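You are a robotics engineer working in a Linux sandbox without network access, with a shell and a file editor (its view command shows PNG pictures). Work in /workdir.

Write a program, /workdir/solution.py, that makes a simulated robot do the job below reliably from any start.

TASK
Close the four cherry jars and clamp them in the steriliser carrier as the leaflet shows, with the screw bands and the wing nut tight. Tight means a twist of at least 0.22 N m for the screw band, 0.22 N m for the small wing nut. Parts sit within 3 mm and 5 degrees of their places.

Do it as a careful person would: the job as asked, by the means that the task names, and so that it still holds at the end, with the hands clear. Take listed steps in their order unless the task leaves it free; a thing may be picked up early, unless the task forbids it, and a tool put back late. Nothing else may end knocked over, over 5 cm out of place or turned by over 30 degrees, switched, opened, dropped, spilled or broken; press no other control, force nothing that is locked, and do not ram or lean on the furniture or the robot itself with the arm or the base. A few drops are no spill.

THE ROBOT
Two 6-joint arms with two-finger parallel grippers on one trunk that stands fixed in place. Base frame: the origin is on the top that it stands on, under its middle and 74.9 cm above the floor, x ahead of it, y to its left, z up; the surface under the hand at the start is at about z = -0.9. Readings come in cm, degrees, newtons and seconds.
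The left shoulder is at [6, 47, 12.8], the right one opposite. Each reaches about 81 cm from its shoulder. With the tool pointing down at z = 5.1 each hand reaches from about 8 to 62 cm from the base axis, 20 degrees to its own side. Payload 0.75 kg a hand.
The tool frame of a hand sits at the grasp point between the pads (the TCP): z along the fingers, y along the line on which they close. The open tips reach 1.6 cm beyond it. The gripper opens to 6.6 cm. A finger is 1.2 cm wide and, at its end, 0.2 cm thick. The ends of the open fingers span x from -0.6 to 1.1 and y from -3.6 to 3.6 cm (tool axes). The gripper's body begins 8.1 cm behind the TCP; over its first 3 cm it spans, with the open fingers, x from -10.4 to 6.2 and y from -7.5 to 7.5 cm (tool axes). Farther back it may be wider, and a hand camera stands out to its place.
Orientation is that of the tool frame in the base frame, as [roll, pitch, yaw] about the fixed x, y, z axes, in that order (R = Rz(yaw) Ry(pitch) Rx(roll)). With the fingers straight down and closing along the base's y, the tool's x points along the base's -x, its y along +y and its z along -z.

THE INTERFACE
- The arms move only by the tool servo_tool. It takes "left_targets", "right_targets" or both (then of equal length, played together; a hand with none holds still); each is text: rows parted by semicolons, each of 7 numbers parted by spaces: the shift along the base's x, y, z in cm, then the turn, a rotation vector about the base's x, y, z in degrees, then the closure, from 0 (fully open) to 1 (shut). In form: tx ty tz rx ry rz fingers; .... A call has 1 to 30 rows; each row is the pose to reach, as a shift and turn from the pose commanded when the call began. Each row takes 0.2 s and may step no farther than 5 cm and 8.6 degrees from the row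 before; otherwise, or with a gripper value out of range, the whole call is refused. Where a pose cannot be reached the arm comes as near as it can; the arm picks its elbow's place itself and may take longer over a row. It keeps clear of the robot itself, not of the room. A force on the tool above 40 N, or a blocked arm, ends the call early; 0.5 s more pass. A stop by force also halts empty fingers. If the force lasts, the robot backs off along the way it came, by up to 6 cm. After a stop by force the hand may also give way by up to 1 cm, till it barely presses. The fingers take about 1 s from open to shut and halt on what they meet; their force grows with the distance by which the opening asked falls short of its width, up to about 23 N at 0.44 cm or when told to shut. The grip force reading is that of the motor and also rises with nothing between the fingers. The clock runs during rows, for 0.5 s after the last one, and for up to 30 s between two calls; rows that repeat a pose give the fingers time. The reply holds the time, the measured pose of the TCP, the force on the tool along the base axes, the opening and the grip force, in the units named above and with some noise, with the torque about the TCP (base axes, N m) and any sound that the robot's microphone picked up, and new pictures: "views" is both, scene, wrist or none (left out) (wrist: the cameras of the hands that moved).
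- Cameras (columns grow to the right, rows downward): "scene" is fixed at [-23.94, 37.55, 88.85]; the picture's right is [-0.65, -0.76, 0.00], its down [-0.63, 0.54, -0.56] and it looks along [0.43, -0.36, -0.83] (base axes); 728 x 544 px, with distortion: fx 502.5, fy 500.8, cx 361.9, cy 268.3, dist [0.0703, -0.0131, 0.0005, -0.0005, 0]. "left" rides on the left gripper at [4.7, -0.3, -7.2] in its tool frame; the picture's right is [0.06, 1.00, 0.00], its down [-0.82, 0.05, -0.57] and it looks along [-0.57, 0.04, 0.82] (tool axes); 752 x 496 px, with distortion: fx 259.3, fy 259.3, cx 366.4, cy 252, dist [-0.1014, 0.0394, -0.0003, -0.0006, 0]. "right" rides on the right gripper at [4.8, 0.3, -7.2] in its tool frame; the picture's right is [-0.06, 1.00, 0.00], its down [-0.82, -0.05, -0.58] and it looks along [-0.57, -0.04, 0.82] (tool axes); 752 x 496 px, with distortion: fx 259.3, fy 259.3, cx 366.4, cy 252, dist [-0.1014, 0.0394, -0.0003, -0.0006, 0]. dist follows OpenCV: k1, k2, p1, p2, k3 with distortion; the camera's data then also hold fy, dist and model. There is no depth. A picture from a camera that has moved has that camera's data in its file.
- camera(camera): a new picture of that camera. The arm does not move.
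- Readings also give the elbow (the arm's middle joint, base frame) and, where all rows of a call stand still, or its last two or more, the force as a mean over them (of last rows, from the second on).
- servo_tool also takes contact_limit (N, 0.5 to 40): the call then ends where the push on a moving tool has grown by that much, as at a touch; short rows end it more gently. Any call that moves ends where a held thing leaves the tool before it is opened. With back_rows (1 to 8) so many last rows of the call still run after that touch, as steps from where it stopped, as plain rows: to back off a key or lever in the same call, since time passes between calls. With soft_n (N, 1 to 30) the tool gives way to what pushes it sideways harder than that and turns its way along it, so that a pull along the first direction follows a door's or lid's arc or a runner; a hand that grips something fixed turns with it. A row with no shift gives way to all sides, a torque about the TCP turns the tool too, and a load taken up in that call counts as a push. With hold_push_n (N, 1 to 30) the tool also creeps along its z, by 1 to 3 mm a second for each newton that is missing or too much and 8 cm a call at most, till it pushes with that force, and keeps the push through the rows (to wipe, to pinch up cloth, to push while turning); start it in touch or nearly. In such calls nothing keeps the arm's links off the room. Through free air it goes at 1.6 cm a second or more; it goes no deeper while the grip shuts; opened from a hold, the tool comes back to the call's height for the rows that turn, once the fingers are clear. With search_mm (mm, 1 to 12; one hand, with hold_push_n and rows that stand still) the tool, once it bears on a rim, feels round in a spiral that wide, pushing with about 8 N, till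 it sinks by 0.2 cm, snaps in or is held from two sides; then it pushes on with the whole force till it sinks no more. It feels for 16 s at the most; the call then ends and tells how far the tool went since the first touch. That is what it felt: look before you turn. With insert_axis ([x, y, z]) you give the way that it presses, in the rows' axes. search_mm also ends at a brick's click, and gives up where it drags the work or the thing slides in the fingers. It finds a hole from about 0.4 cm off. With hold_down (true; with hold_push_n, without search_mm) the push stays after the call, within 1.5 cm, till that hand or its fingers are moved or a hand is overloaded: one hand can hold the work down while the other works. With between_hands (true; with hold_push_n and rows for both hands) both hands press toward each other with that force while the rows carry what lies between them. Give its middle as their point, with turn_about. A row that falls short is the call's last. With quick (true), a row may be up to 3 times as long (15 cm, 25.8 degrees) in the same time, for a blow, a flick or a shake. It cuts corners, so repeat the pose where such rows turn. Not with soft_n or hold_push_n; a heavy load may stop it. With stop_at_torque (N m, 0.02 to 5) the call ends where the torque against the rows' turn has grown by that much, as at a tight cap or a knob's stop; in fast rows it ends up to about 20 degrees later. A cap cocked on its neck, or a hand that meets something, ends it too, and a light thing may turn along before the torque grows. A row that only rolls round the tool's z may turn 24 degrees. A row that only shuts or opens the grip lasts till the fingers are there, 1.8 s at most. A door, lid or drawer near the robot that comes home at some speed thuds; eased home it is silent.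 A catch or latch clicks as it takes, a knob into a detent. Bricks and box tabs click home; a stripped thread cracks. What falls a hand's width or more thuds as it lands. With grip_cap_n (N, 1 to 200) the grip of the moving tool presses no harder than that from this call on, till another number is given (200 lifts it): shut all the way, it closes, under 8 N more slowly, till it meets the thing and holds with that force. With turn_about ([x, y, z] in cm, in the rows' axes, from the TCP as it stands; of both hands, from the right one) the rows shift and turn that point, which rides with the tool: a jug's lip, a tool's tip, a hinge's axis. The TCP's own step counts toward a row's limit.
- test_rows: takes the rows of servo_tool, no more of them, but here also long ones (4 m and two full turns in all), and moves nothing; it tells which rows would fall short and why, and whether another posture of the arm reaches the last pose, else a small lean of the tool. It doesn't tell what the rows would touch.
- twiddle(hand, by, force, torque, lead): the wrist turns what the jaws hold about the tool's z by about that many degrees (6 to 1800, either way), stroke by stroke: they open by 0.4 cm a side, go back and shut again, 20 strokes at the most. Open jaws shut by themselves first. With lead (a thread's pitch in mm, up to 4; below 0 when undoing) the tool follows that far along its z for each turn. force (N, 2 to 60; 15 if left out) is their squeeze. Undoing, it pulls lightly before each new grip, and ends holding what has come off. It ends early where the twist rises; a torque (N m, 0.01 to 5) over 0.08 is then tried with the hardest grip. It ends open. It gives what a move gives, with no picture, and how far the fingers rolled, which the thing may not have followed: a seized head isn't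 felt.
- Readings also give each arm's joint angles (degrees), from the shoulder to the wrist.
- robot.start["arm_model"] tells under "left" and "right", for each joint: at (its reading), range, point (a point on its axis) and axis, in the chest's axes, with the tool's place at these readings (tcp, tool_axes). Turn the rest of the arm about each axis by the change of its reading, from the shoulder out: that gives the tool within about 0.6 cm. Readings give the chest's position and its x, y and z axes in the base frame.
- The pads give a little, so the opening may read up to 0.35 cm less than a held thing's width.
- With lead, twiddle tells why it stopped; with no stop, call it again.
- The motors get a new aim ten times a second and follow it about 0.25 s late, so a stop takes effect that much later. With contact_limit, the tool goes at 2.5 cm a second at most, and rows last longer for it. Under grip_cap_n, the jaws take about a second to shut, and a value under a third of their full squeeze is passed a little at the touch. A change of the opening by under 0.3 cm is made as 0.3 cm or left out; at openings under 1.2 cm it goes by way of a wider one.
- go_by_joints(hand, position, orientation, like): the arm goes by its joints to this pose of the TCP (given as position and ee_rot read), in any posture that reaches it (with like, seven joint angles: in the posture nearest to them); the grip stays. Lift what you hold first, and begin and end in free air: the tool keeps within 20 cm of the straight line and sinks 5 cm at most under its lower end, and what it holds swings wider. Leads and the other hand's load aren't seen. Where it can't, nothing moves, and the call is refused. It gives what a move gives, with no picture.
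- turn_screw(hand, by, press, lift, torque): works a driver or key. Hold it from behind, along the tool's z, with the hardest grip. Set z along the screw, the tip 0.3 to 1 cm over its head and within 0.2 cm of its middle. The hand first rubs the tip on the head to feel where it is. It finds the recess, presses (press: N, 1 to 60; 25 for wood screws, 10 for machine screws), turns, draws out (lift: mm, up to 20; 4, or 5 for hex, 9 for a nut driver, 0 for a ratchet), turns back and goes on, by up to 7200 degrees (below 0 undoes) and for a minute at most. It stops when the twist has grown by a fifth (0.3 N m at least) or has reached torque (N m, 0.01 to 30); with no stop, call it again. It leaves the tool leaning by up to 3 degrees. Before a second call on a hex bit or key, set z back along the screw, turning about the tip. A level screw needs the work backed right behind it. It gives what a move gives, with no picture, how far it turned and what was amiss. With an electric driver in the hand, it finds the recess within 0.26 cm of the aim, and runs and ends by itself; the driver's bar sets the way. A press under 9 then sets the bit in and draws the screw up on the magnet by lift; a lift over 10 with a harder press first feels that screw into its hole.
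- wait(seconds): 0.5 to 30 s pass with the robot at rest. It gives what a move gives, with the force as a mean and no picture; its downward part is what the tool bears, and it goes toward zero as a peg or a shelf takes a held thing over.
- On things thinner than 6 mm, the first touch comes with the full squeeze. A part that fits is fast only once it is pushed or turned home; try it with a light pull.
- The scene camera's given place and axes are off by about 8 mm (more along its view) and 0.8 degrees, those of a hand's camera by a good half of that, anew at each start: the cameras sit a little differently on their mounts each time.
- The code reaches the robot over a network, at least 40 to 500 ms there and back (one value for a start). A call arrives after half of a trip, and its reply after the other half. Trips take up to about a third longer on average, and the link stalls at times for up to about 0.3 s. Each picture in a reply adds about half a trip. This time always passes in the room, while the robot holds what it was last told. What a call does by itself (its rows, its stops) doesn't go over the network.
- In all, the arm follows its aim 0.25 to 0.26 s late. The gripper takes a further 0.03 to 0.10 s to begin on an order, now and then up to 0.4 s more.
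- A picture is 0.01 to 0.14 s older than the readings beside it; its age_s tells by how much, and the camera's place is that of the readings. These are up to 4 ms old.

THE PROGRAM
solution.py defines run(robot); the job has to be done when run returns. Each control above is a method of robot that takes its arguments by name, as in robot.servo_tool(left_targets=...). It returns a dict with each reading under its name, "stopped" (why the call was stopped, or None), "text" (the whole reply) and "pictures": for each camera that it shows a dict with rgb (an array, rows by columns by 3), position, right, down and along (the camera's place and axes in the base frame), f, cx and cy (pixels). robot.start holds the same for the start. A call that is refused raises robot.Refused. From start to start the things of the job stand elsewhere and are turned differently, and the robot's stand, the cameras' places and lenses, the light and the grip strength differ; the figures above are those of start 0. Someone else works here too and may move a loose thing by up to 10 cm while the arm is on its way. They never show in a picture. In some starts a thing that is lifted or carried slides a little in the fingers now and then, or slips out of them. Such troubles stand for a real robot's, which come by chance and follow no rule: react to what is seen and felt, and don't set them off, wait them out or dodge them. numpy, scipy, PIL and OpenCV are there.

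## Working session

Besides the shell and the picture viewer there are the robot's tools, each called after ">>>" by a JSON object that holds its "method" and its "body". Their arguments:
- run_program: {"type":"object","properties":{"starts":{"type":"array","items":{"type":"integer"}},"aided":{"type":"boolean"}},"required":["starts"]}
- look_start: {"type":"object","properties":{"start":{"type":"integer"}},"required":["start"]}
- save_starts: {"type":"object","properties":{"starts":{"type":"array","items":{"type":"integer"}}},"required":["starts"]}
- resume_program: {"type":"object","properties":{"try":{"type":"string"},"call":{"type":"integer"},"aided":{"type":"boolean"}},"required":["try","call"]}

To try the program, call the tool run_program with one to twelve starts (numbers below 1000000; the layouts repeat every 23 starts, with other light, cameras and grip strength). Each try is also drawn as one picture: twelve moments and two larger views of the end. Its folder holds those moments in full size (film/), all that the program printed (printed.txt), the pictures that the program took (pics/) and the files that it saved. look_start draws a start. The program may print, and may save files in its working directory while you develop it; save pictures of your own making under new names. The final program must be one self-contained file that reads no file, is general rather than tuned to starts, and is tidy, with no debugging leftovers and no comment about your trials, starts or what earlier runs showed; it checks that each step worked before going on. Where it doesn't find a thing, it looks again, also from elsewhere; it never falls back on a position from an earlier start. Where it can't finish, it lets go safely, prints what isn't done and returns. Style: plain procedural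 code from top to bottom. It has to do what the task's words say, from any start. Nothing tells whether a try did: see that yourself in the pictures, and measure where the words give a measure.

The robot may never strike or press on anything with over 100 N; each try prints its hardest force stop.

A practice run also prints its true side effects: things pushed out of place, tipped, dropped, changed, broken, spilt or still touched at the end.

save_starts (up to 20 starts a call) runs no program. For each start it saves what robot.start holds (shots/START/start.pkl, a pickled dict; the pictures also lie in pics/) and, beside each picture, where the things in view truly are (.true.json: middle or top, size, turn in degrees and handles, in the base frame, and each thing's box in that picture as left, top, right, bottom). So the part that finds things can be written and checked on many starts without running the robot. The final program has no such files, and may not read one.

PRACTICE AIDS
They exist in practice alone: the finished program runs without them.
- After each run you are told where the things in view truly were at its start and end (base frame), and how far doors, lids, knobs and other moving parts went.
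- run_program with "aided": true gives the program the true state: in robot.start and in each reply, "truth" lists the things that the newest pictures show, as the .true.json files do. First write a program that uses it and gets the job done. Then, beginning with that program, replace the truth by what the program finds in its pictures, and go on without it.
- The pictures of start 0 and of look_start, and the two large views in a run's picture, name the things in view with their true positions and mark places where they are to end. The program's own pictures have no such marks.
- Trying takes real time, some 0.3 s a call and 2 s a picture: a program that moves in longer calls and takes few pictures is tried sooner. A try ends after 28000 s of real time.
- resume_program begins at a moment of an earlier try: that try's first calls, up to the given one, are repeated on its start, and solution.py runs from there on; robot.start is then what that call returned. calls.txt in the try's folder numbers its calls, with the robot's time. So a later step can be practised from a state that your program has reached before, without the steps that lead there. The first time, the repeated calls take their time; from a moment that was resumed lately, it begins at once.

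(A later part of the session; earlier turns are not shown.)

```bash
cd /workdir && cat src/p3_motion.py
```

```text
# ---------------------------------------------------------------- moving an arm

SAG = np.array([0, 0.7, 0.6, 0, 0.1, 0])                # how far each joint rests beyond its command
SLACK = np.array([0.2, 0.5, 0.42, 0.1, 0.13, 0.25])     # how far friction lets each joint trail
STIFFNESS = np.array([43, 265, 227, 78, 37, 10.4])      # N m per radian
LOWEST = np.array([-170, -80, 18, -100, 8, -170])
HIGHEST = np.array([170, 78, 153, 100, 123, 170])
ROLL = np.eye(6)[5]


def new_arm(robot, hand):
    joints = inverse(hand, read_tool(robot.start, hand))
    arm = {"robot": robot, "hand": hand, "reply": robot.start, "given mount": read_mount(robot.start, hand),
           "joints": joints, "aim": joints, "command": joints - SAG, "closure": 0.0, "slack": SLACK, "way": np.zeros(6)}
    set_errors(arm, np.zeros(18))
    return arm


def reading(arm, name):
    return arm["reply"][arm["hand"] + "_" + name]


def tool_of(arm):
    return true_tool(arm, arm["joints"])


def rows_text(rows):
    return "; ".join(" ".join(f"{value:.4f}" for value in row) for row in rows)


def play(arm, aims, **options):
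    """Send the joints through these aims, one to a row, and note whether something halted them."""
    hand, sag = arm["hand"], arm["aim"] - arm["command"]
    for first in range(0, len(aims), 30):
        batch, origin = aims[first:first + 30], forward(hand, arm["command"])
        rows = [[*difference(forward(hand, aim - sag), origin), arm["closure"]] for aim in batch]
        reply = arm["robot"].servo_tool(**{hand + "_targets": rows_text(rows)}, **options)
        arm["way"] = arm["way"] * (batch[-1] == arm["aim"])
        arm.update(reply=reply, joints=inverse(hand, read_tool(reply, hand)), aim=batch[-1], command=batch[-1] - sag)
        arm["halted"] = bool(reply["stopped"]) or any("out of reach" in key for key in reply)
        if arm["halted"]:
            arm.update(aim=arm["joints"], command=arm["joints"] - SAG)
            return


def head_for(arm, aim):
    """Take the joints' aim straight to another, in as few rows as may be."""
    play(arm, np.linspace(arm["aim"], aim, int(abs(aim - arm["aim"]) @ (2, 2, 1, 1, 1, 1) / 8) + 2)[1:])


def look(arm):
    play(arm, [arm["aim"]], views="wrist")
    return make_view(arm, arm["reply"])


def relax(arm):
    head_for(arm, arm["joints"] + np.clip(arm["aim"] - arm["joints"], -SLACK / 2, SLACK / 2))


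def shut(arm):
    arm["closure"] = 1
    relax(arm)
    play(arm, [arm["aim"]] * 2)


def let_go(arm):
    relax(arm)
    arm["closure"] = 0
    play(arm, [arm["aim"]] * 2)


def move(arm, goals, pace=4.5):
    """Go through joint goals at pace cm a row, leading each joint by what friction takes off."""
    aims, here = [arm["aim"]], arm["joints"]
    for goal in goals:
        way = np.clip((goal - here) / 0.05, -1, 1)
        count = int(abs(goal - here).max() / 0.5) + 1
        aims += list(np.linspace(here, goal, count + 1) + arm["slack"] * way)
        here = goal
    poses = [forward(arm["hand"], aim) for aim in aims]
    rows, last = [], poses[0]
    for aim, pose, following in zip(aims[1:], poses[1:], poses[2:]):
        step = difference(following, last)
        if norm(step[:3]) > pace or norm(step[3:]) > 8.2:
            rows.append(aim)
            last = pose
    play(arm, rows + [aims[-1]] * 2)
    arm["way"] = way


def move_freely(arm, goals, pace=4.5):
    """Move through free air, and learn the joints' friction and sag from where they come to rest."""
    before, last_way = ([arm["joints"]] + goals)[-2], arm["way"]
    move(arm, goals, pace)
    if arm["halted"]:
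        return
    way = arm["way"]
    overshoot = np.clip((arm["joints"] - goals[-1]) * way, -1, 1) * (way * last_way < -0.9) * (len(goals) == 1)
    slack = arm["slack"] = np.clip(arm["slack"] - 0.12 * overshoot, 0.4 * SLACK, 1.8 * SLACK)
    lag = np.clip(arm["aim"] - arm["joints"], -slack, slack)
    went = (arm["joints"] - before) * way > 0.3
    arm["aim"] = arm["joints"] + np.where(went, 0.3 * lag + 0.7 * slack * way, lag)


def wrist_nudge(arm, point, shift):
    """The change of the wrist's joints alone that shifts a point of the tool sideways."""
    tool = tool_of(arm)
    wrist = tool @ frame(-HAND * Z)
    turn = np.degrees(np.cross(Z, shift)) / (apply(tool, point)[2] - wrist[2, 3])
    return joints_for(arm, moved(wrist, turn=turn) @ frame(HAND * Z)) - arm["joints"]


def settle(arm, goal, point=ZERO, sideways=0.1, upright=0.15):
    """Bring a point of the tool to where the goal pose puts it. Returns whether it got near."""
    for attempt in range(9):
        miss = apply(goal, point) - apply(tool_of(arm), point)
        askew = norm(difference(goal, tool_of(arm))[3:]) > 1.0
        if askew or norm(miss[:2]) > 0.3 or abs(miss[2]) > upright * (1 + attempt / 8):
            move_freely(arm, [joints_for(arm, goal)], pace=1.5)
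        elif norm(miss[:2]) > sideways * (1 + attempt / 8):
            move_freely(arm, [arm["joints"] + wrist_nudge(arm, point, miss)])
        else:
            return True
        if arm["halted"]:
            return False
    return norm(apply(goal, point) - apply(tool_of(arm), point)) < 0.4


def pressing(arm, force):
    """The aim with which the tool, where it stands, bears down with that force."""
    heights = [forward(arm["hand"], arm["joints"] + step)[2, 3] for step in np.vstack([np.zeros(6), 0.01 * np.eye(6)])]
    give = np.degrees(-force * (np.array(heights[1:]) - heights[0]) / np.radians(0.01) / 100 / STIFFNESS)
    return arm["joints"] + give + arm["slack"] * np.sign(give) * (abs(give) > 0.02 * force)


def reachable(arm, pose):
    """Whether a pose is within the joints' ranges, with the hand off the arm's base and the arm off the mast."""
    joints, shoulder = joints_for(arm, pose), SHOULDER[arm["hand"]]
    body = apply(pose, [(x, y, -9) for x in (-4.3, 0, 3.6) for y in (-7.5, -3.7, 0, 3.7, 7.5)]) - shoulder
    links = np.linspace(shoulder, apply(pose, -HAND * Z)) - MAST
    return bool(np.all(joints > LOWEST) and np.all(joints < HIGHEST)
                and norm(body[:, :2], axis=1).min() > 10 and norm(links[:, :2], axis=1).min() > 5)


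def within_reach(arm, pose):
    """The joints for a pose, with the hand leaning toward its shoulder as far as the reach demands."""
    outward = direction(bearing(pose[:3, 3] - SHOULDER[arm["hand"]]))
    for lean in range(60):
        joints = joints_for(arm, moved(pose, turn=np.cross(outward, Z) * lean))
        if joints[2] > LOWEST[2]:
            break
    return np.clip(joints, LOWEST, HIGHEST)


# ---------------------------------------------------------------- keeping clear

# The robot's mast and arm bases as posts: x, y, radius, height over the table.
ROBOT_POSTS = [(0, 0, 5.8, 4), (0, 0, 4.5, 13), (*MAST[:2], 3.5, 100), (6, 47, 8, 20), (6, -47, 8, 20)]


def hand_points():
    """Points on the open hand: fingers, camera and body."""
    points = []
    for share in np.linspace(0, 1, 9):
        z, back, front, thick = np.array([1.6, -0.3, 0.8, 0.25]) + share * np.array([-5.0, -1.2, 1.1, 2.0])
        points += [(x, side * y, z) for x in np.linspace(back, front, 4) for y in (2.7, 3.3 + thick) for side in (-1, 1)]
    points += [(x, side * y, -3.7) for x in np.linspace(-1.8, 2.2, 5) for y in np.linspace(3, 7.6, 6) for side in (-1, 1)]
    points += [(x, y, -6.0) for x in (3, 4, 5, 6, 7) for y in (-2.2, -1.1, 0, 1.1, 2.2)]
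    points += [(x, y, -8.1) for x in np.linspace(-5, 6.2, 7) for y in np.linspace(-7.5, 7.5, 9)]
    points += [(x, y, -8.1) for x in (-10.4, -8.5, -6.7) for y in np.linspace(-4, 4, 5)]
    return np.array(points)


HAND_POINTS = hand_points()


def assembly(cell):
    """The carrier and what has been put into it."""
    return [{"kind": "carrier", "pose": cell["carrier"]}] + [
        {"kind": part["kind"], "pose": cell["carrier"] @ part["seat"]} for part in cell["placed"]]


def posts_of(cell, apart_from=None):
    """Everything that stands on the table as upright posts, but for those on one upright axis."""
    posts = [(x, y, radius, top + cell["table"]) for x, y, radius, top in ROBOT_POSTS]
    for part in cell["loose"] + (assembly(cell) if "carrier" in cell else []):
        for x, y, _, radius, _, top in SHAPES[part["kind"]]["solids"]:
            x, y, top = apply(part["pose"], (x, y, top))
            if apart_from is None or norm(apart_from[:2] - (x, y)) > 1:
                posts.append((x, y, radius, top))
    return np.array(posts)


def clearance(tool, posts):
    points = apply(tool, HAND_POINTS)[:, None]
    beside, above = norm(points[..., :2] - posts[:, :2], axis=2) - posts[:, 2], points[..., 2] - posts[:, 3]
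    return np.maximum(beside, above).min()


def upright_path(arm, pose, start, end):
    return [within_reach(arm, moved(pose, Z * (height - pose[2, 3])))
            for height in np.linspace(start, end, int(abs(end - start) / 2) + 2)]


def travel(cell, arm, goal, hanging=1.6):
    """Rise, cross over with what hangs under the tool clear of the rod, and come down on the goal."""
    height, here = cell["table"] + 14.8 + hanging, tool_of(arm)
    up = upright_path(arm, here, here[2, 3], max(height, here[2, 3]))
    down = upright_path(arm, goal, max(height, goal[2, 3]), goal[2, 3])
    posts, shares, crossings = posts_of(cell), np.linspace(0, 1, 13)[1:-1], []
    for rolled in (shares, np.clip(2 * shares - 1, 0, 1), np.clip(2 * shares, 0, 1), np.clip(3 * shares - 1, 0, 1)):
        poses = [true_tool(arm, up[-1] + (down[0] - up[-1]) * ([share] * 5 + [roll])) for share, roll in zip(shares, rolled)]
        crossings.append([moved(pose, Z * max(height - pose[2, 3], 0)) for pose in poses])
    crossing = max(crossings, key=lambda poses: min(2, *(clearance(pose, posts) for pose in poses)))
    move_freely(arm, up[1:] + [within_reach(arm, pose) for pose in crossing] + down)
    return norm(tool_of(arm)[:3, 3] - goal[:3, 3]) < 2.5


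def park(cell, arm):
    side = SIDE[arm["hand"]]
    goal = tool_pose((28, 42 * side, 28), -50 * side)
    if norm(tool_of(arm)[:3, 3] - goal[:3, 3]) > 5:
        travel(cell, arm, goal)


def make_room(cell, arm):
    for other in cell["arms"]:
        if other is not arm:
            park(cell, other)
```

```bash
cd /workdir && sed -n 1,290p src/p4_task.py
```

```text
# ---------------------------------------------------------------- looking round

# Where the left hand looks from (x, y, z, heading) and at (x, y); the right hand mirrors it.
LOOKOUTS = [(20, 6, 30, -70, 21, 0), (10, 22, 30, -70, 8, 18), (25, 22, 30, -50, 26, 20),
            (36, 12, 28, -40, 46, 4), (42, 30, 30, -30, 48, 28), (28, 42, 30, -60, 28, 42)]
# Views of the carrier: distance toward the shoulder, sideways and up, and the hand's roll.
CARRIER_VIEWS = [(3, 0, 18, 0), (7, -6, 18, -70), (4, 0, 17, -140), (18, 10, 16, -10), (6, 7, 22, 70), (10, 0, 20, 140)]
TABLE_CORNERS = (-12, -55), (84, 60)
LEAST_SCORE = {"jar": 0.3, "stopper": 0.55, "band": 0.2, "cross": 0.45, "nut": 0.3, "leaflet": 0.3}


def scan(cell, arm):
    """Pictures of an arm's side of the table; each round turns the hand another way."""
    make_room(cell, arm)
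    side, views = SIDE[arm["hand"]], []
    for x, y, z, heading, at_x, at_y in LOOKOUTS:
        heading += (0, 60, -40)[cell["rounds"] % 3]
        travel(cell, arm, tool_pose((x, y * side, z), heading * side, np.array([at_x - x, (at_y - y) * side, -z])))
        views.append(look(arm))
    return views


def circle_carrier(cell, arm, centre):
    side, views = SIDE[arm["hand"]], []
    outward = bearing(centre - SHOULDER[arm["hand"]])
    for back, aside, up, roll in CARRIER_VIEWS:
        for farther in range(20):
            offset = direction(outward) * -(back + farther) + direction(outward + 90) * aside * side + Z * up
            goal = tool_pose(centre + offset, outward + roll * side, -offset)
            if reachable(arm, goal):
                travel(cell, arm, goal)
                views.append(dict(look(arm), aimed=True))
                break
    return views


def list_parts(cell, views):
    """Note the loose parts that the views show, clear of the robot, the carrier and the leaflet."""
    cell["loose"] = []
    for kind in ("leaflet", "stopper", "cross", "jar", "band", "nut"):
        posts = posts_of(cell)
        wanted = len(SEATS.get(kind, [None])) - sum(part["kind"] == kind for part in cell["placed"])
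        found = [{"kind": kind, "pose": pose} for score, pose in spot(kind, views, *TABLE_CORNERS, cell["table"])
                 if score > LEAST_SCORE[kind] and (norm(posts[:, :2] - pose[:2, 3], axis=1) - posts[:, 2]).min() > 0.5
                 and sum(name == kind and norm(place - pose[:3, 3]) < 3 for name, place in cell["mistaken"]) < 2]
        cell["loose"] += found[:wanted]
    cell["rounds"] += 1


def survey(cell):
    """Look over the whole table anew."""
    views = [view for arm in cell["arms"] for view in scan(cell, arm)]
    if not cell["placed"]:
        for _, pose in spot("carrier", views, *TABLE_CORNERS, cell["table"])[:1]:
            cell["carrier"] = pose
    list_parts(cell, views)


def get_bearings(cell):
    """Find the carrier, calibrate both arms on it and find the parts."""
    for _ in range(3):
        views, carrier = [], None
        for arm in cell["arms"]:
            seen = scan(cell, arm)
            note_wood(arm, seen)
            found = [entry for view in seen for entry in spot("carrier", [view], (0, -40), (60, 40), cell["table"])[:1]]
            if found:
                carrier = max(found, key=lambda entry: entry[0])[1]
                views += seen + circle_carrier(cell, arm, carrier[:3, 3])
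        carrier = None if carrier is None else calibrate(cell["arms"], views, carrier)
        if carrier is not None:
            cell.update(carrier=carrier, table=carrier[2, 3])
            list_parts(cell, views)
            return
        cell["rounds"] += 1
    raise RuntimeError("the carrier was not found")


def find_assembly(cell, view, others=()):
    """The carrier's pose as this view shows it, or None."""
    pose, share, _ = fit(view, assembly(cell), [0.3, 0.3, 0.05, 0.1, 0.1, 2], others)
    if share < 0.4:
        return None
    cell["carrier"] = frame((*pose[:2, 3], cell["table"]), Z * bearing(pose[:, 0]))
    return pose


# ---------------------------------------------------------------- planning grips

# Where the parts end, in the carrier's frame; a band and the nut on the start of their thread.
SEATS = {"jar": [frame((x, y, 0.8)) for x, y in WELLS], "stopper": [frame((x, y, 7.4)) for x, y in WELLS],
         "band": [frame((x, y, 7.6)) for x, y in WELLS], "cross": [frame(Z * 9.3, Z * 45)], "nut": [frame(Z * 12.2)]}
# How each is held: the height and width of the pinch and its place along the tool's x, the turns of the
# hand to the part and the turn after which the grip repeats; how deep the part goes into its seat, and
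# how much of that may be left when it is let go.
GRIPS = {
    "jar": {"height": 4.9, "widths": [5.5], "forward": 0.25, "twists": [0], "period": 15, "depth": 1.6, "left": 0.9},
    "stopper": {"height": 1.1, "widths": [4.8], "forward": 0.25, "twists": [0], "period": 15, "depth": 0.6, "left": 0.25},
    "band": {"height": 1.15, "widths": [5.65], "forward": 0.25, "twists": [0], "period": 15, "depth": 1.0, "left": 0.3},
    "cross": {"height": 1.35, "widths": [2.3], "forward": 0.25, "twists": [45, 20, 70], "period": 90, "depth": 3.2, "left": 0.6},
    "nut": {"height": 0.9, "widths": [1.7, 5.3], "forward": 0.15, "twists": [-22, 22, 0, 90], "period": 180, "depth": 0.3,
            "left": 0.3},
}
LEANS = (0, 8, -8, 16, 24, -16, 32, -24, 40)
HOVER = 3.2
MEETING_POINT = (25, 0, 46)


def grip_of(kind, lean, twist, forward):
    """The tool's pose in the frame of the part that it holds."""
    height = GRIPS[kind]["height"] + 0.004 * abs(lean) * (kind == "stopper")
    return frame(Z * height, Z * twist) @ frame(rotation=Y * (180 - lean)) @ frame((-forward, 0, -1.0))


def best_turn(arm, pose, grip, period, rise, posts, roll=0):
    """Of the part's like turns, the one with the most room for the hand, as (merit, pose)."""
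    best = (-np.inf, pose)
    for yaw in range(0, 360, period):
        turned = pose @ frame(rotation=Z * yaw)
        tool = turned @ grip
        if reachable(arm, moved(tool, Z * rise)) and reachable(arm, tool):
            room, joints = clearance(tool, posts), joints_for(arm, tool)
            merit = min(room, 1.5) - 0.002 * abs(joints[5] - roll) - 0.03 * max(42 - joints[2], 0)
            if room > 0.3 and merit > best[0]:
                best = (merit, turned)
    return best


def plan_route(cell, part, target, seated=True):
    """The best way for one hand to take a part to a target pose; its merit is -inf if there is none."""
    kind, spec = part["kind"], GRIPS[part["kind"]]
    screwed_at_once = seated and kind == "nut"
    rest = dict(cell, loose=[other for other in cell["loose"] if other is not part])
    around_part, around_target = posts_of(rest, part["pose"][:3, 3]), posts_of(rest, target[:3, 3])
    best = {"merit": -np.inf}
    for lean in [0] if screwed_at_once else LEANS:
        for rank, twist in enumerate(spec["twists"]):
            for arm in cell["arms"]:
                way = (kind, arm["hand"], lean, twist)
                cost = 0.04 * abs(lean) + 0.2 * rank
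                cost += 0.5 * sum(old == way and norm(place - part["pose"][:3, 3]) < 2 for old, place in cell["tried"])
                if best["merit"] >= 3 - cost:
                    continue
                grip = grip_of(kind, lean, twist, spec["forward"])
                taking, start = best_turn(arm, part["pose"], grip, spec["period"], HOVER, around_part)
                giving, end = best_turn(arm, target, grip, 90 if seated and kind == "cross" else 15,
                                        spec["depth"] + 1, around_target, -90 * screwed_at_once)
                if taking + giving - cost > best["merit"]:
                    best = {"merit": taking + giving - cost, "way": way, "arm": arm, "part": part, "grip": grip,
                            "from": start, "to": end}
    return best


def free_places(cell, part):
    """Places on the table where there is room for the part."""
    posts = posts_of(dict(cell, loose=[other for other in cell["loose"] if other is not part]))
    size = max(np.hypot(x, y) + radius for x, y, _, radius, _, _ in SHAPES[part["kind"]]["solids"])
    places = [np.array([x, y, cell["table"]]) for x in range(10, 50, 2) for y in range(-30, 31, 2)]
    return [place for place in places if (norm(posts[:, :2] - place[:2], axis=1) - posts[:, 2]).min() > size + 1.5]


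def plan_relay(cell, part, target):
    """A route to a free place on the table from which the part can go on to its target, or None."""
    places = sorted(free_places(cell, part), key=lambda place: max(norm(place - shoulder) for shoulder in SHOULDER.values()))
    for place in places[:40]:
        route = plan_route(cell, part, frame(place), seated=False)
        if route["merit"] > -np.inf and plan_route(cell, dict(part, pose=route["to"]), target)["merit"] > -np.inf:
            return route
    return None


# ---------------------------------------------------------------- picking and placing

def holds(arm, kind):
    return arm["closure"] == 1 and any(abs(reading(arm, "grip_width") - width) < 0.45 for width in GRIPS[kind]["widths"])


def level(pose):
    return frame(pose[:3, 3], Z * bearing(pose[:, 0]))


def rise(arm, height):
    here = tool_of(arm)
    move_freely(arm, upright_path(arm, here, here[2, 3], here[2, 3] + height)[1:], pace=1.5)


def close_in(cell, arm, kind, pose, grip, view, others):
    """Bring the open fingers round a part that the view shows, and shut them on it."""
    for height in (HOVER, 0, None):
        pose, share, _ = fit(view, [{"kind": kind, "pose": pose}], [0.5, 0.5, 0.1, 0.1, 0.1, 6], others, search=20)
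        if share < 0.4:
            return False
        goal = moved(level(pose) @ grip, Z * (height or 0))
        if height:
            move_freely(arm, upright_path(arm, goal, max(tool_of(arm)[2, 3], goal[2, 3]), goal[2, 3]), pace=3)
        elif norm(goal[:2, 3] - tool_of(arm)[:2, 3]) > 0.2:
            settle(arm, moved(goal, Z * (tool_of(arm)[2, 3] - goal[2, 3])), upright=0.5)
        if not height and not settle(arm, goal, sideways=0.12):
            return False
        if height is not None:
            view = look(arm)
    shut(arm)
    return holds(arm, kind)


def pick(cell, route):
    """Take a loose part off the table. Returns whether the hand holds it upright."""
    arm, part, pose = route["arm"], route["part"], route["from"]
    kind, place = part["kind"], pose[:3, 3]
    cell["loose"] = [other for other in cell["loose"] if other is not part]
    cell["tried"].append((route["way"], place))
    make_room(cell, arm)
    if not travel(cell, arm, moved(pose @ route["grip"], Z * 13)):
        return False
    view = look(arm)
    found = [seen for score, seen in spot(kind, [view], place - 14, place + 14, cell["table"])
             if score > LEAST_SCORE[kind] and norm(seen[:3, 3] - place) < 3]
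    if not found:
        cell["mistaken"].append((kind, place))
        return False
    if close_in(cell, arm, kind, nearest_turn(found[0], pose, GRIPS[kind]["period"]), route["grip"], view, cell["loose"]):
        rise(arm, 2)
        if kind not in ("stopper", "band") or not upside_down(look(arm), kind, tool_of(arm) @ inv(route["grip"])):
            return True
        turn_over(cell, route)
    set_down(cell, arm, kind, route["grip"], pose)
    return False


def in_hand(arm, kind, grip, view):
    """The held part as the view shows it, also where it has slid down in the fingers, or None."""
    tool = tool_of(arm)
    fits = [fit(view, [{"kind": kind, "pose": moved(tool @ inv(grip), -Z * slide)}], [0.2, 0.1, 0.2, 0.5, 1.5, 3],
                search=20, axes=tool[:3, :3]) for slide in (0, 0.4, 0.8)]
    pose, share, _ = fits[np.argmax([share - 0.03 * rank for rank, (_, share, _) in enumerate(fits)])]
    return {"kind": kind, "pose": pose} if share > 0.4 and holds(arm, kind) else None


def miss_of(arm, goal, foot):
    return apply(tool_of(arm), foot) - apply(goal, foot)


def dab(arm, goal, foot, depth, hang, offsets):
    """Dab the held part on its seat, at each of the offsets in turn. Returns whether it went in."""
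    settle(arm, moved(goal, Z * (depth + 0.9)), foot, upright=0.3)
    bias, rim = miss_of(arm, goal, foot), depth - 0.1
    above, below = tool_of(arm), moved(tool_of(arm), Z * (depth - 0.65 - bias[2]))
    for offset, following in zip(offsets, np.roll(offsets, -1, 0)):
        move(arm, [joints_for(arm, below) + wrist_nudge(arm, foot, offset - bias)], pace=0.3)
        miss = miss_of(arm, goal, foot)
        if miss[2] < rim - max(0.2 - hang / 2, 0.08) or arm["halted"]:
            return not arm["halted"]
        bias, rim = bias + 0.6 * (miss - offset), max(rim, min(miss[2], depth + 0.25))
        move(arm, [joints_for(arm, above) + wrist_nudge(arm, foot, following - bias)], pace=1)
    return False


def lower(arm, goal, foot):
    """Lower the held part in short steps and press it home. Returns how far above the goal it stays."""
    gap = miss_of(arm, goal, foot)[2]
    while not arm["halted"]:
        if gap > 0.15:
            move(arm, [joints_for(arm, moved(tool_of(arm), -Z * min(gap + 0.1, 0.9)))], pace=0.3)
        if gap - miss_of(arm, goal, foot)[2] < 0.15:
            play(arm, np.linspace(arm["aim"], pressing(arm, 8), 4))
        before, gap = gap, miss_of(arm, goal, foot)[2]
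        if before - gap < 0.1 or gap < -0.3:
            break
    return gap


def set_down(cell, arm, kind, grip, pose):
    """Stand the part on the table if the hand still holds it, and let go. Returns whether it stands there."""
    if holds(arm, kind):
        travel(cell, arm, moved(pose @ grip, Z * 2), grip[2, 3])
    arrived = holds(arm, kind)
    if arrived:
        if held := in_hand(arm, kind, grip, look(arm)):
            grip = inv(held["pose"]) @ tool_of(arm)
        settle(arm, moved(pose @ grip, Z * 0.6), sideways=0.3, upright=0.3)
        lower(arm, pose @ grip, inv(grip)[:3, 3])
        cell["loose"].append({"kind": kind, "pose": pose})
    let_go(arm)
    return arrived


def take_over(cell, arm, kind, pose, grip):
    """Reach from the side for a part that the other hand holds out, and shut the fingers on it."""
```

```bash
cd /workdir && sed -n 290,545p src/p4_task.py
```

```text
    """Reach from the side for a part that the other hand holds out, and shut the fingers on it."""
    travel(cell, arm, pose @ frame(Z * 9) @ grip)
    for distance in (5, 2.5, 0, None):
        pose, share, _ = fit(look(arm), [{"kind": kind, "pose": pose}], [0.7, 0.7, 0.7, 1, 1, 1], search=30)
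        if share < 0.4 or not settle(arm, pose @ frame(Z * (distance or 0)) @ grip, sideways=0.3, upright=0.2):
            return False
    shut(arm)
    return holds(arm, kind)


def turn_over(cell, route):
    """Pass a part that lay upside down to the other hand, which stands it on the table upright."""
    giver, kind, posts = route["arm"], route["part"]["kind"], posts_of(cell)
    taker = next(arm for arm in cell["arms"] if arm is not giver)
    grip = grip_of(kind, 0, 90, GRIPS[kind]["forward"])
    _, pose = best_turn(giver, frame(MEETING_POINT, -X * 90 * SIDE[giver["hand"]]), route["grip"], 15, 0, posts)
    if not (travel(cell, giver, pose @ route["grip"], route["grip"][2, 3]) and holds(giver, kind)):
        return
    _, pose = best_turn(taker, turned_over(kind, tool_of(giver) @ inv(route["grip"])), grip, 180, 0, posts)
    free, holder = (giver, taker) if take_over(cell, taker, kind, pose, grip) else (taker, giver)
    let_go(free)
    move_freely(free, [joints_for(free, tool_of(free) @ frame(-Z * back)) for back in (2, 4, 6, 8)])
    park(cell, free)
    park(cell, holder)
    grip = grip if holder is taker else route["grip"]
    places = sorted(free_places(cell, route["part"]), key=lambda place: abs(norm(place - SHOULDER[holder["hand"]]) - 36))
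    _, pose = max((best_turn(holder, frame(place), grip, 15, HOVER, posts) for place in places[:20]), key=lambda pair: pair[0])
    set_down(cell, holder, kind, grip, pose)


def insert(cell, arm, kind, grip, seat):
    """Put the held part, which hovers over its seat, into it. Returns whether it went in."""
    depth, dabs = GRIPS[kind]["depth"], np.arange(24)
    spiral = direction(137.5 * dabs) * 0.035 * np.sqrt(np.maximum(dabs - 2, 0))[:, None]
    for offsets in np.split(spiral, 8):
        view = look(arm)
        held = in_hand(arm, kind, grip, view)
        carrier = find_assembly(cell, view, [held]) if held else None
        if carrier is None:
            return False
        grip = inv(held["pose"]) @ tool_of(arm)
        target = carrier @ seat
        goal, foot = (target if kind == "cross" else nearest_turn(target, held["pose"], 1)) @ grip, inv(grip)[:3, 3]
        # A stopper hangs a little short of home, as the fingertips meet the jar's rim first.
        hang = max(depth - apply(grip, FINGER[:2])[:, 2].min(), 0) * (kind == "stopper")
        # The nut sinks so little that the rod's top has to be felt first.
        if kind == "nut":
            offsets = np.vstack([0.5 * X, offsets])
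        if dab(arm, goal, foot, depth, hang, offsets) and holds(arm, kind):
            if lower(arm, moved(goal, Z * hang), foot) < GRIPS[kind]["left"]:
                return True
            rise(arm, depth + 1 - miss_of(arm, goal, foot)[2])
    return False


def inspect(cell, arm, kind, seat):
    """Where a part that should be on that seat is, in the carrier's frame, or None."""
    for attempt in range(3):
        if attempt:
            rise(arm, 2)
        view = look(arm)
        carrier = find_assembly(cell, view, [{"kind": kind, "pose": cell["carrier"] @ seat}])
        if carrier is not None:
            guesses = [carrier @ seat @ frame(rotation=Z * yaw) for yaw in (range(0, 180, 10) if kind == "nut" else [0])]
            pose, share, _ = max((fit(view, [{"kind": kind, "pose": guess}], [0.2, 0.2, 0.2, 1, 1, 5], assembly(cell))
                                  for guess in guesses), key=lambda result: result[1])
            if share > 0.4:
                return nearest_turn(inv(carrier) @ pose, seat, 180)
    return None


def sits_on(kind, seen, seat):
    miss = difference(seen, seat)
    return norm(miss[:2]) < 0.45 and abs(miss[2]) < 0.5 and norm(miss[3:5]) < 5 and (kind != "cross" or abs(miss[5]) < 3.5)


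# ---------------------------------------------------------------- screwing

# The turn of one stroke, the height of the part's foot when home, the push (N) while it runs down
# and at most while it is tightened, and the twist (N m) to aim for.
THREADS = {"band": {"stroke": 110, "home": 7.0, "push": (7, 22), "twist": 0.34},
           "nut": {"stroke": 180, "home": 11.5, "push": (4, 7), "twist": 0.4}}
SNUG, TIGHT = 0.1, 0.26


def plan_strokes(cell, kind, pose):
    """The arm and the part's turn with which a stroke has the most room."""
    grip, posts, best = grip_of(kind, 0, GRIPS[kind]["twists"][0], 0), posts_of(cell, pose[:3, 3]), (-np.inf, None, None)
    sweep = np.linspace(0, 110, 8)
    for arm in cell["arms"]:
        for yaw in range(0, 360, 5 if kind == "band" else 180):
            start = pose @ frame(rotation=Z * yaw)
            roll = joints_for(arm, start @ grip)[5]
            if reachable(arm, moved(start @ grip, Z * 0.5)) and roll + sweep[-1] < HIGHEST[5]:
                room = min(clearance(start @ frame(-0.5 * Z, -Z * turn) @ grip, posts) for turn in sweep)
                merit = min(room, 1.5) - 0.001 * abs(roll + sweep[4]) - 0.02 * norm(tool_of(arm)[:3, 3] - pose[:3, 3])
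                merit -= 0.1 * max(42 - joints_for(arm, start @ grip)[2], 0)
                if merit > best[0]:
                    best = (merit, arm, start)
    return best[1], best[2], grip


def turn_by(arm, angle):
    """Roll the tool on clockwise. Returns the torque that it meets then, its own friction included."""
    head_for(arm, arm["aim"] + min(angle, HIGHEST[5] - arm["aim"][5]) * ROLL)
    return reading(arm, "wrist_torque")[2]


def run_down(arm, thread, steps, friction):
    """Turn by a stroke with a light push, in so many steps. Returns whether the part came snug."""
    head_for(arm, pressing(arm, thread["push"][0]))
    for _ in range(steps):
        if turn_by(arm, thread["stroke"] / steps) > friction + SNUG:
            if np.mean([turn_by(arm, 2) for _ in range(3)]) > friction + SNUG:
                return True
    return False


def tighten(arm, thread, friction):
    """Twist on by small steps, bearing down ever harder so that what is below can't turn along.

    Returns the highest twist that three steps in a row have shown.
    """
    twists, best, height = [0, 0], 0, tool_of(arm)[2, 3]
    for step, aim in enumerate(np.linspace(*(pressing(arm, push) for push in thread["push"]), 20)):
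        head_for(arm, aim + 2.5 * step * ROLL)
        twists.append(reading(arm, "wrist_torque")[2] - friction)
        best = max(best, np.mean(twists[-3:]))
        if best > thread["twist"] or tool_of(arm)[2, 3] < height - 0.4 or (step > 8 and best < SNUG) or arm["halted"]:
            break
    return best


def screw_home(cell, kind, seat):
    """Run a band or the nut down its thread by strokes and tighten it."""
    thread, frictions, twists, snug = THREADS[kind], [0.07], [], False
    arm, pose, grip = plan_strokes(cell, kind, cell["carrier"] @ level(seat))
    if arm is None:
        raise RuntimeError(f"no hand can turn the {kind}")
    make_room(cell, arm)
    over = moved(pose @ grip, Z * HOVER)
    if norm(tool_of(arm)[:3, 3] - over[:3, 3]) > 3:
        travel(cell, arm, over)
    move_freely(arm, [within_reach(arm, over)])
    settle(arm, true_tool(arm, within_reach(arm, moved(pose @ grip, Z * 1.7))), Z * 1.6, upright=0.3)
    seat = inv(cell["carrier"]) @ pose
    for _ in range(30):
        settle(arm, cell["carrier"] @ seat @ grip, sideways=0.2, upright=0.3)
        seen = inspect(cell, arm, kind, seat)
        if seen is None or not sits_on(kind, seen, seat):
            raise RuntimeError(f"the {kind} has come off its thread")
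        seat = level(seen)
        settle(arm, cell["carrier"] @ seat @ grip @ frame(-X * (0.25 if snug else 0.1)), sideways=0.07)
        shut(arm)
        start, gap = arm["joints"][5], seat[2, 3] - thread["home"]
        if snug:
            twists.append(tighten(arm, thread, np.median(frictions)))
            snug = twists[-1] > SNUG
        else:
            snug = run_down(arm, thread, 7 if gap < 0.3 else 1, np.median(frictions))
        turned = arm["joints"][5] - start
        seat = seat @ frame(rotation=-Z * turned)
        let_go(arm)
        settle(arm, cell["carrier"] @ seat @ grip, sideways=0.15, upright=0.3)
        if twists and gap < 0.35 and max(twists) > max(thread["twist"] - 0.02 * (len(twists) - 1), TIGHT):
            return
        back = turned if kind == "band" else 180 * round((arm["joints"][5] + 70) / 180)
        if back:
            seat = seat @ frame(rotation=Z * back)
            move_freely(arm, [arm["joints"] - back * ROLL])
            frictions.append(-reading(arm, "wrist_torque")[2])
    raise RuntimeError(f"the {kind} does not come tight")


# ---------------------------------------------------------------- the job

def empty_seats(cell, kind):
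    taken = [part["seat"][:2, 3] for part in cell["placed"] if part["kind"] == kind]
    return [seat for seat in SEATS[kind] if all(norm(seat[:2, 3] - place) > 2 for place in taken)]


def choose_route(cell, kind, seats):
    """The part and seat to join next, so that the rest stay as easy as may be."""
    parts = [part for part in cell["loose"] if part["kind"] == kind]
    routes = [[plan_route(cell, part, cell["carrier"] @ seat) for seat in seats] for part in parts]
    merits = np.maximum([[route["merit"] for route in row] for row in routes], -10)
    row, column = max(zip(*linear_sum_assignment(-merits)), key=lambda pair: merits[pair])
    return parts[row], column, routes[row][column]


def install(cell, route):
    """Carry the held part to its seat, fasten it and note it as placed. Returns whether that worked."""
    arm, grip, kind = route["arm"], route["grip"], route["part"]["kind"]
    seat, above = inv(cell["carrier"]) @ route["to"], GRIPS[kind]["depth"] + 1.5
    arrived = travel(cell, arm, moved(route["to"] @ grip, Z * above), grip[2, 3])
    for tries_left in (2, 1, 0):
        if not (arrived and insert(cell, arm, kind, grip, seat)):
            set_down(cell, arm, kind, grip, route["from"])
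            return False
        if kind == "nut":
            start = arm["joints"][5]
            turn_by(arm, THREADS[kind]["stroke"])
            seat = seat @ frame(rotation=Z * (start - arm["joints"][5]))
        let_go(arm)
        rise(arm, HOVER)
        seen = inspect(cell, arm, kind, seat)
        if seen is None:
            return False
        if sits_on(kind, seen, seat):
            break
        if not (tries_left and close_in(cell, arm, kind, cell["carrier"] @ seen, grip, look(arm), assembly(cell))):
            raise RuntimeError(f"a {kind} sits askew")
        rise(arm, above)
    if kind in THREADS:
        screw_home(cell, kind, seen)
        seat[2, 3] = THREADS[kind]["home"]
    cell["placed"].append({"kind": kind, "seat": seat})
    return True


def fit_all(cell, kind):
    """Put every part of one kind in its place."""
    setbacks = 0
    while seats := empty_seats(cell, kind):
        if setbacks > 6:
            raise RuntimeError(f"a {kind} could not be put in its place")
        if any(part["kind"] == kind for part in cell["loose"]):
            part, index, route = choose_route(cell, kind, seats)
            if route["merit"] == -np.inf:
                route = plan_relay(cell, part, cell["carrier"] @ seats[index])
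                if route and pick(cell, route) and set_down(cell, route["arm"], kind, route["grip"], route["to"]):
                    setbacks += 0.5
                    continue
            elif pick(cell, route) and install(cell, route):
                setbacks = 0
                continue
        setbacks += 1
        survey(cell)


def run(robot):
    cell = {"arms": [new_arm(robot, hand) for hand in ("right", "left")], "table": -0.5,
            "loose": [], "placed": [], "mistaken": [], "tried": [], "rounds": 0}
    try:
        get_bearings(cell)
        for kind in SEATS:
            fit_all(cell, kind)
        print("Done: the jars are closed and clamped.")
    except (RuntimeError, robot.Refused) as error:
        missing = [f"{len(empty_seats(cell, kind))} x {kind}" for kind in SEATS if empty_seats(cell, kind)]
        print(f"Not done, as {error}. Still to be fitted:", ", ".join(missing))
    for arm in cell["arms"]:
        let_go(arm)
        park(cell, arm)
```

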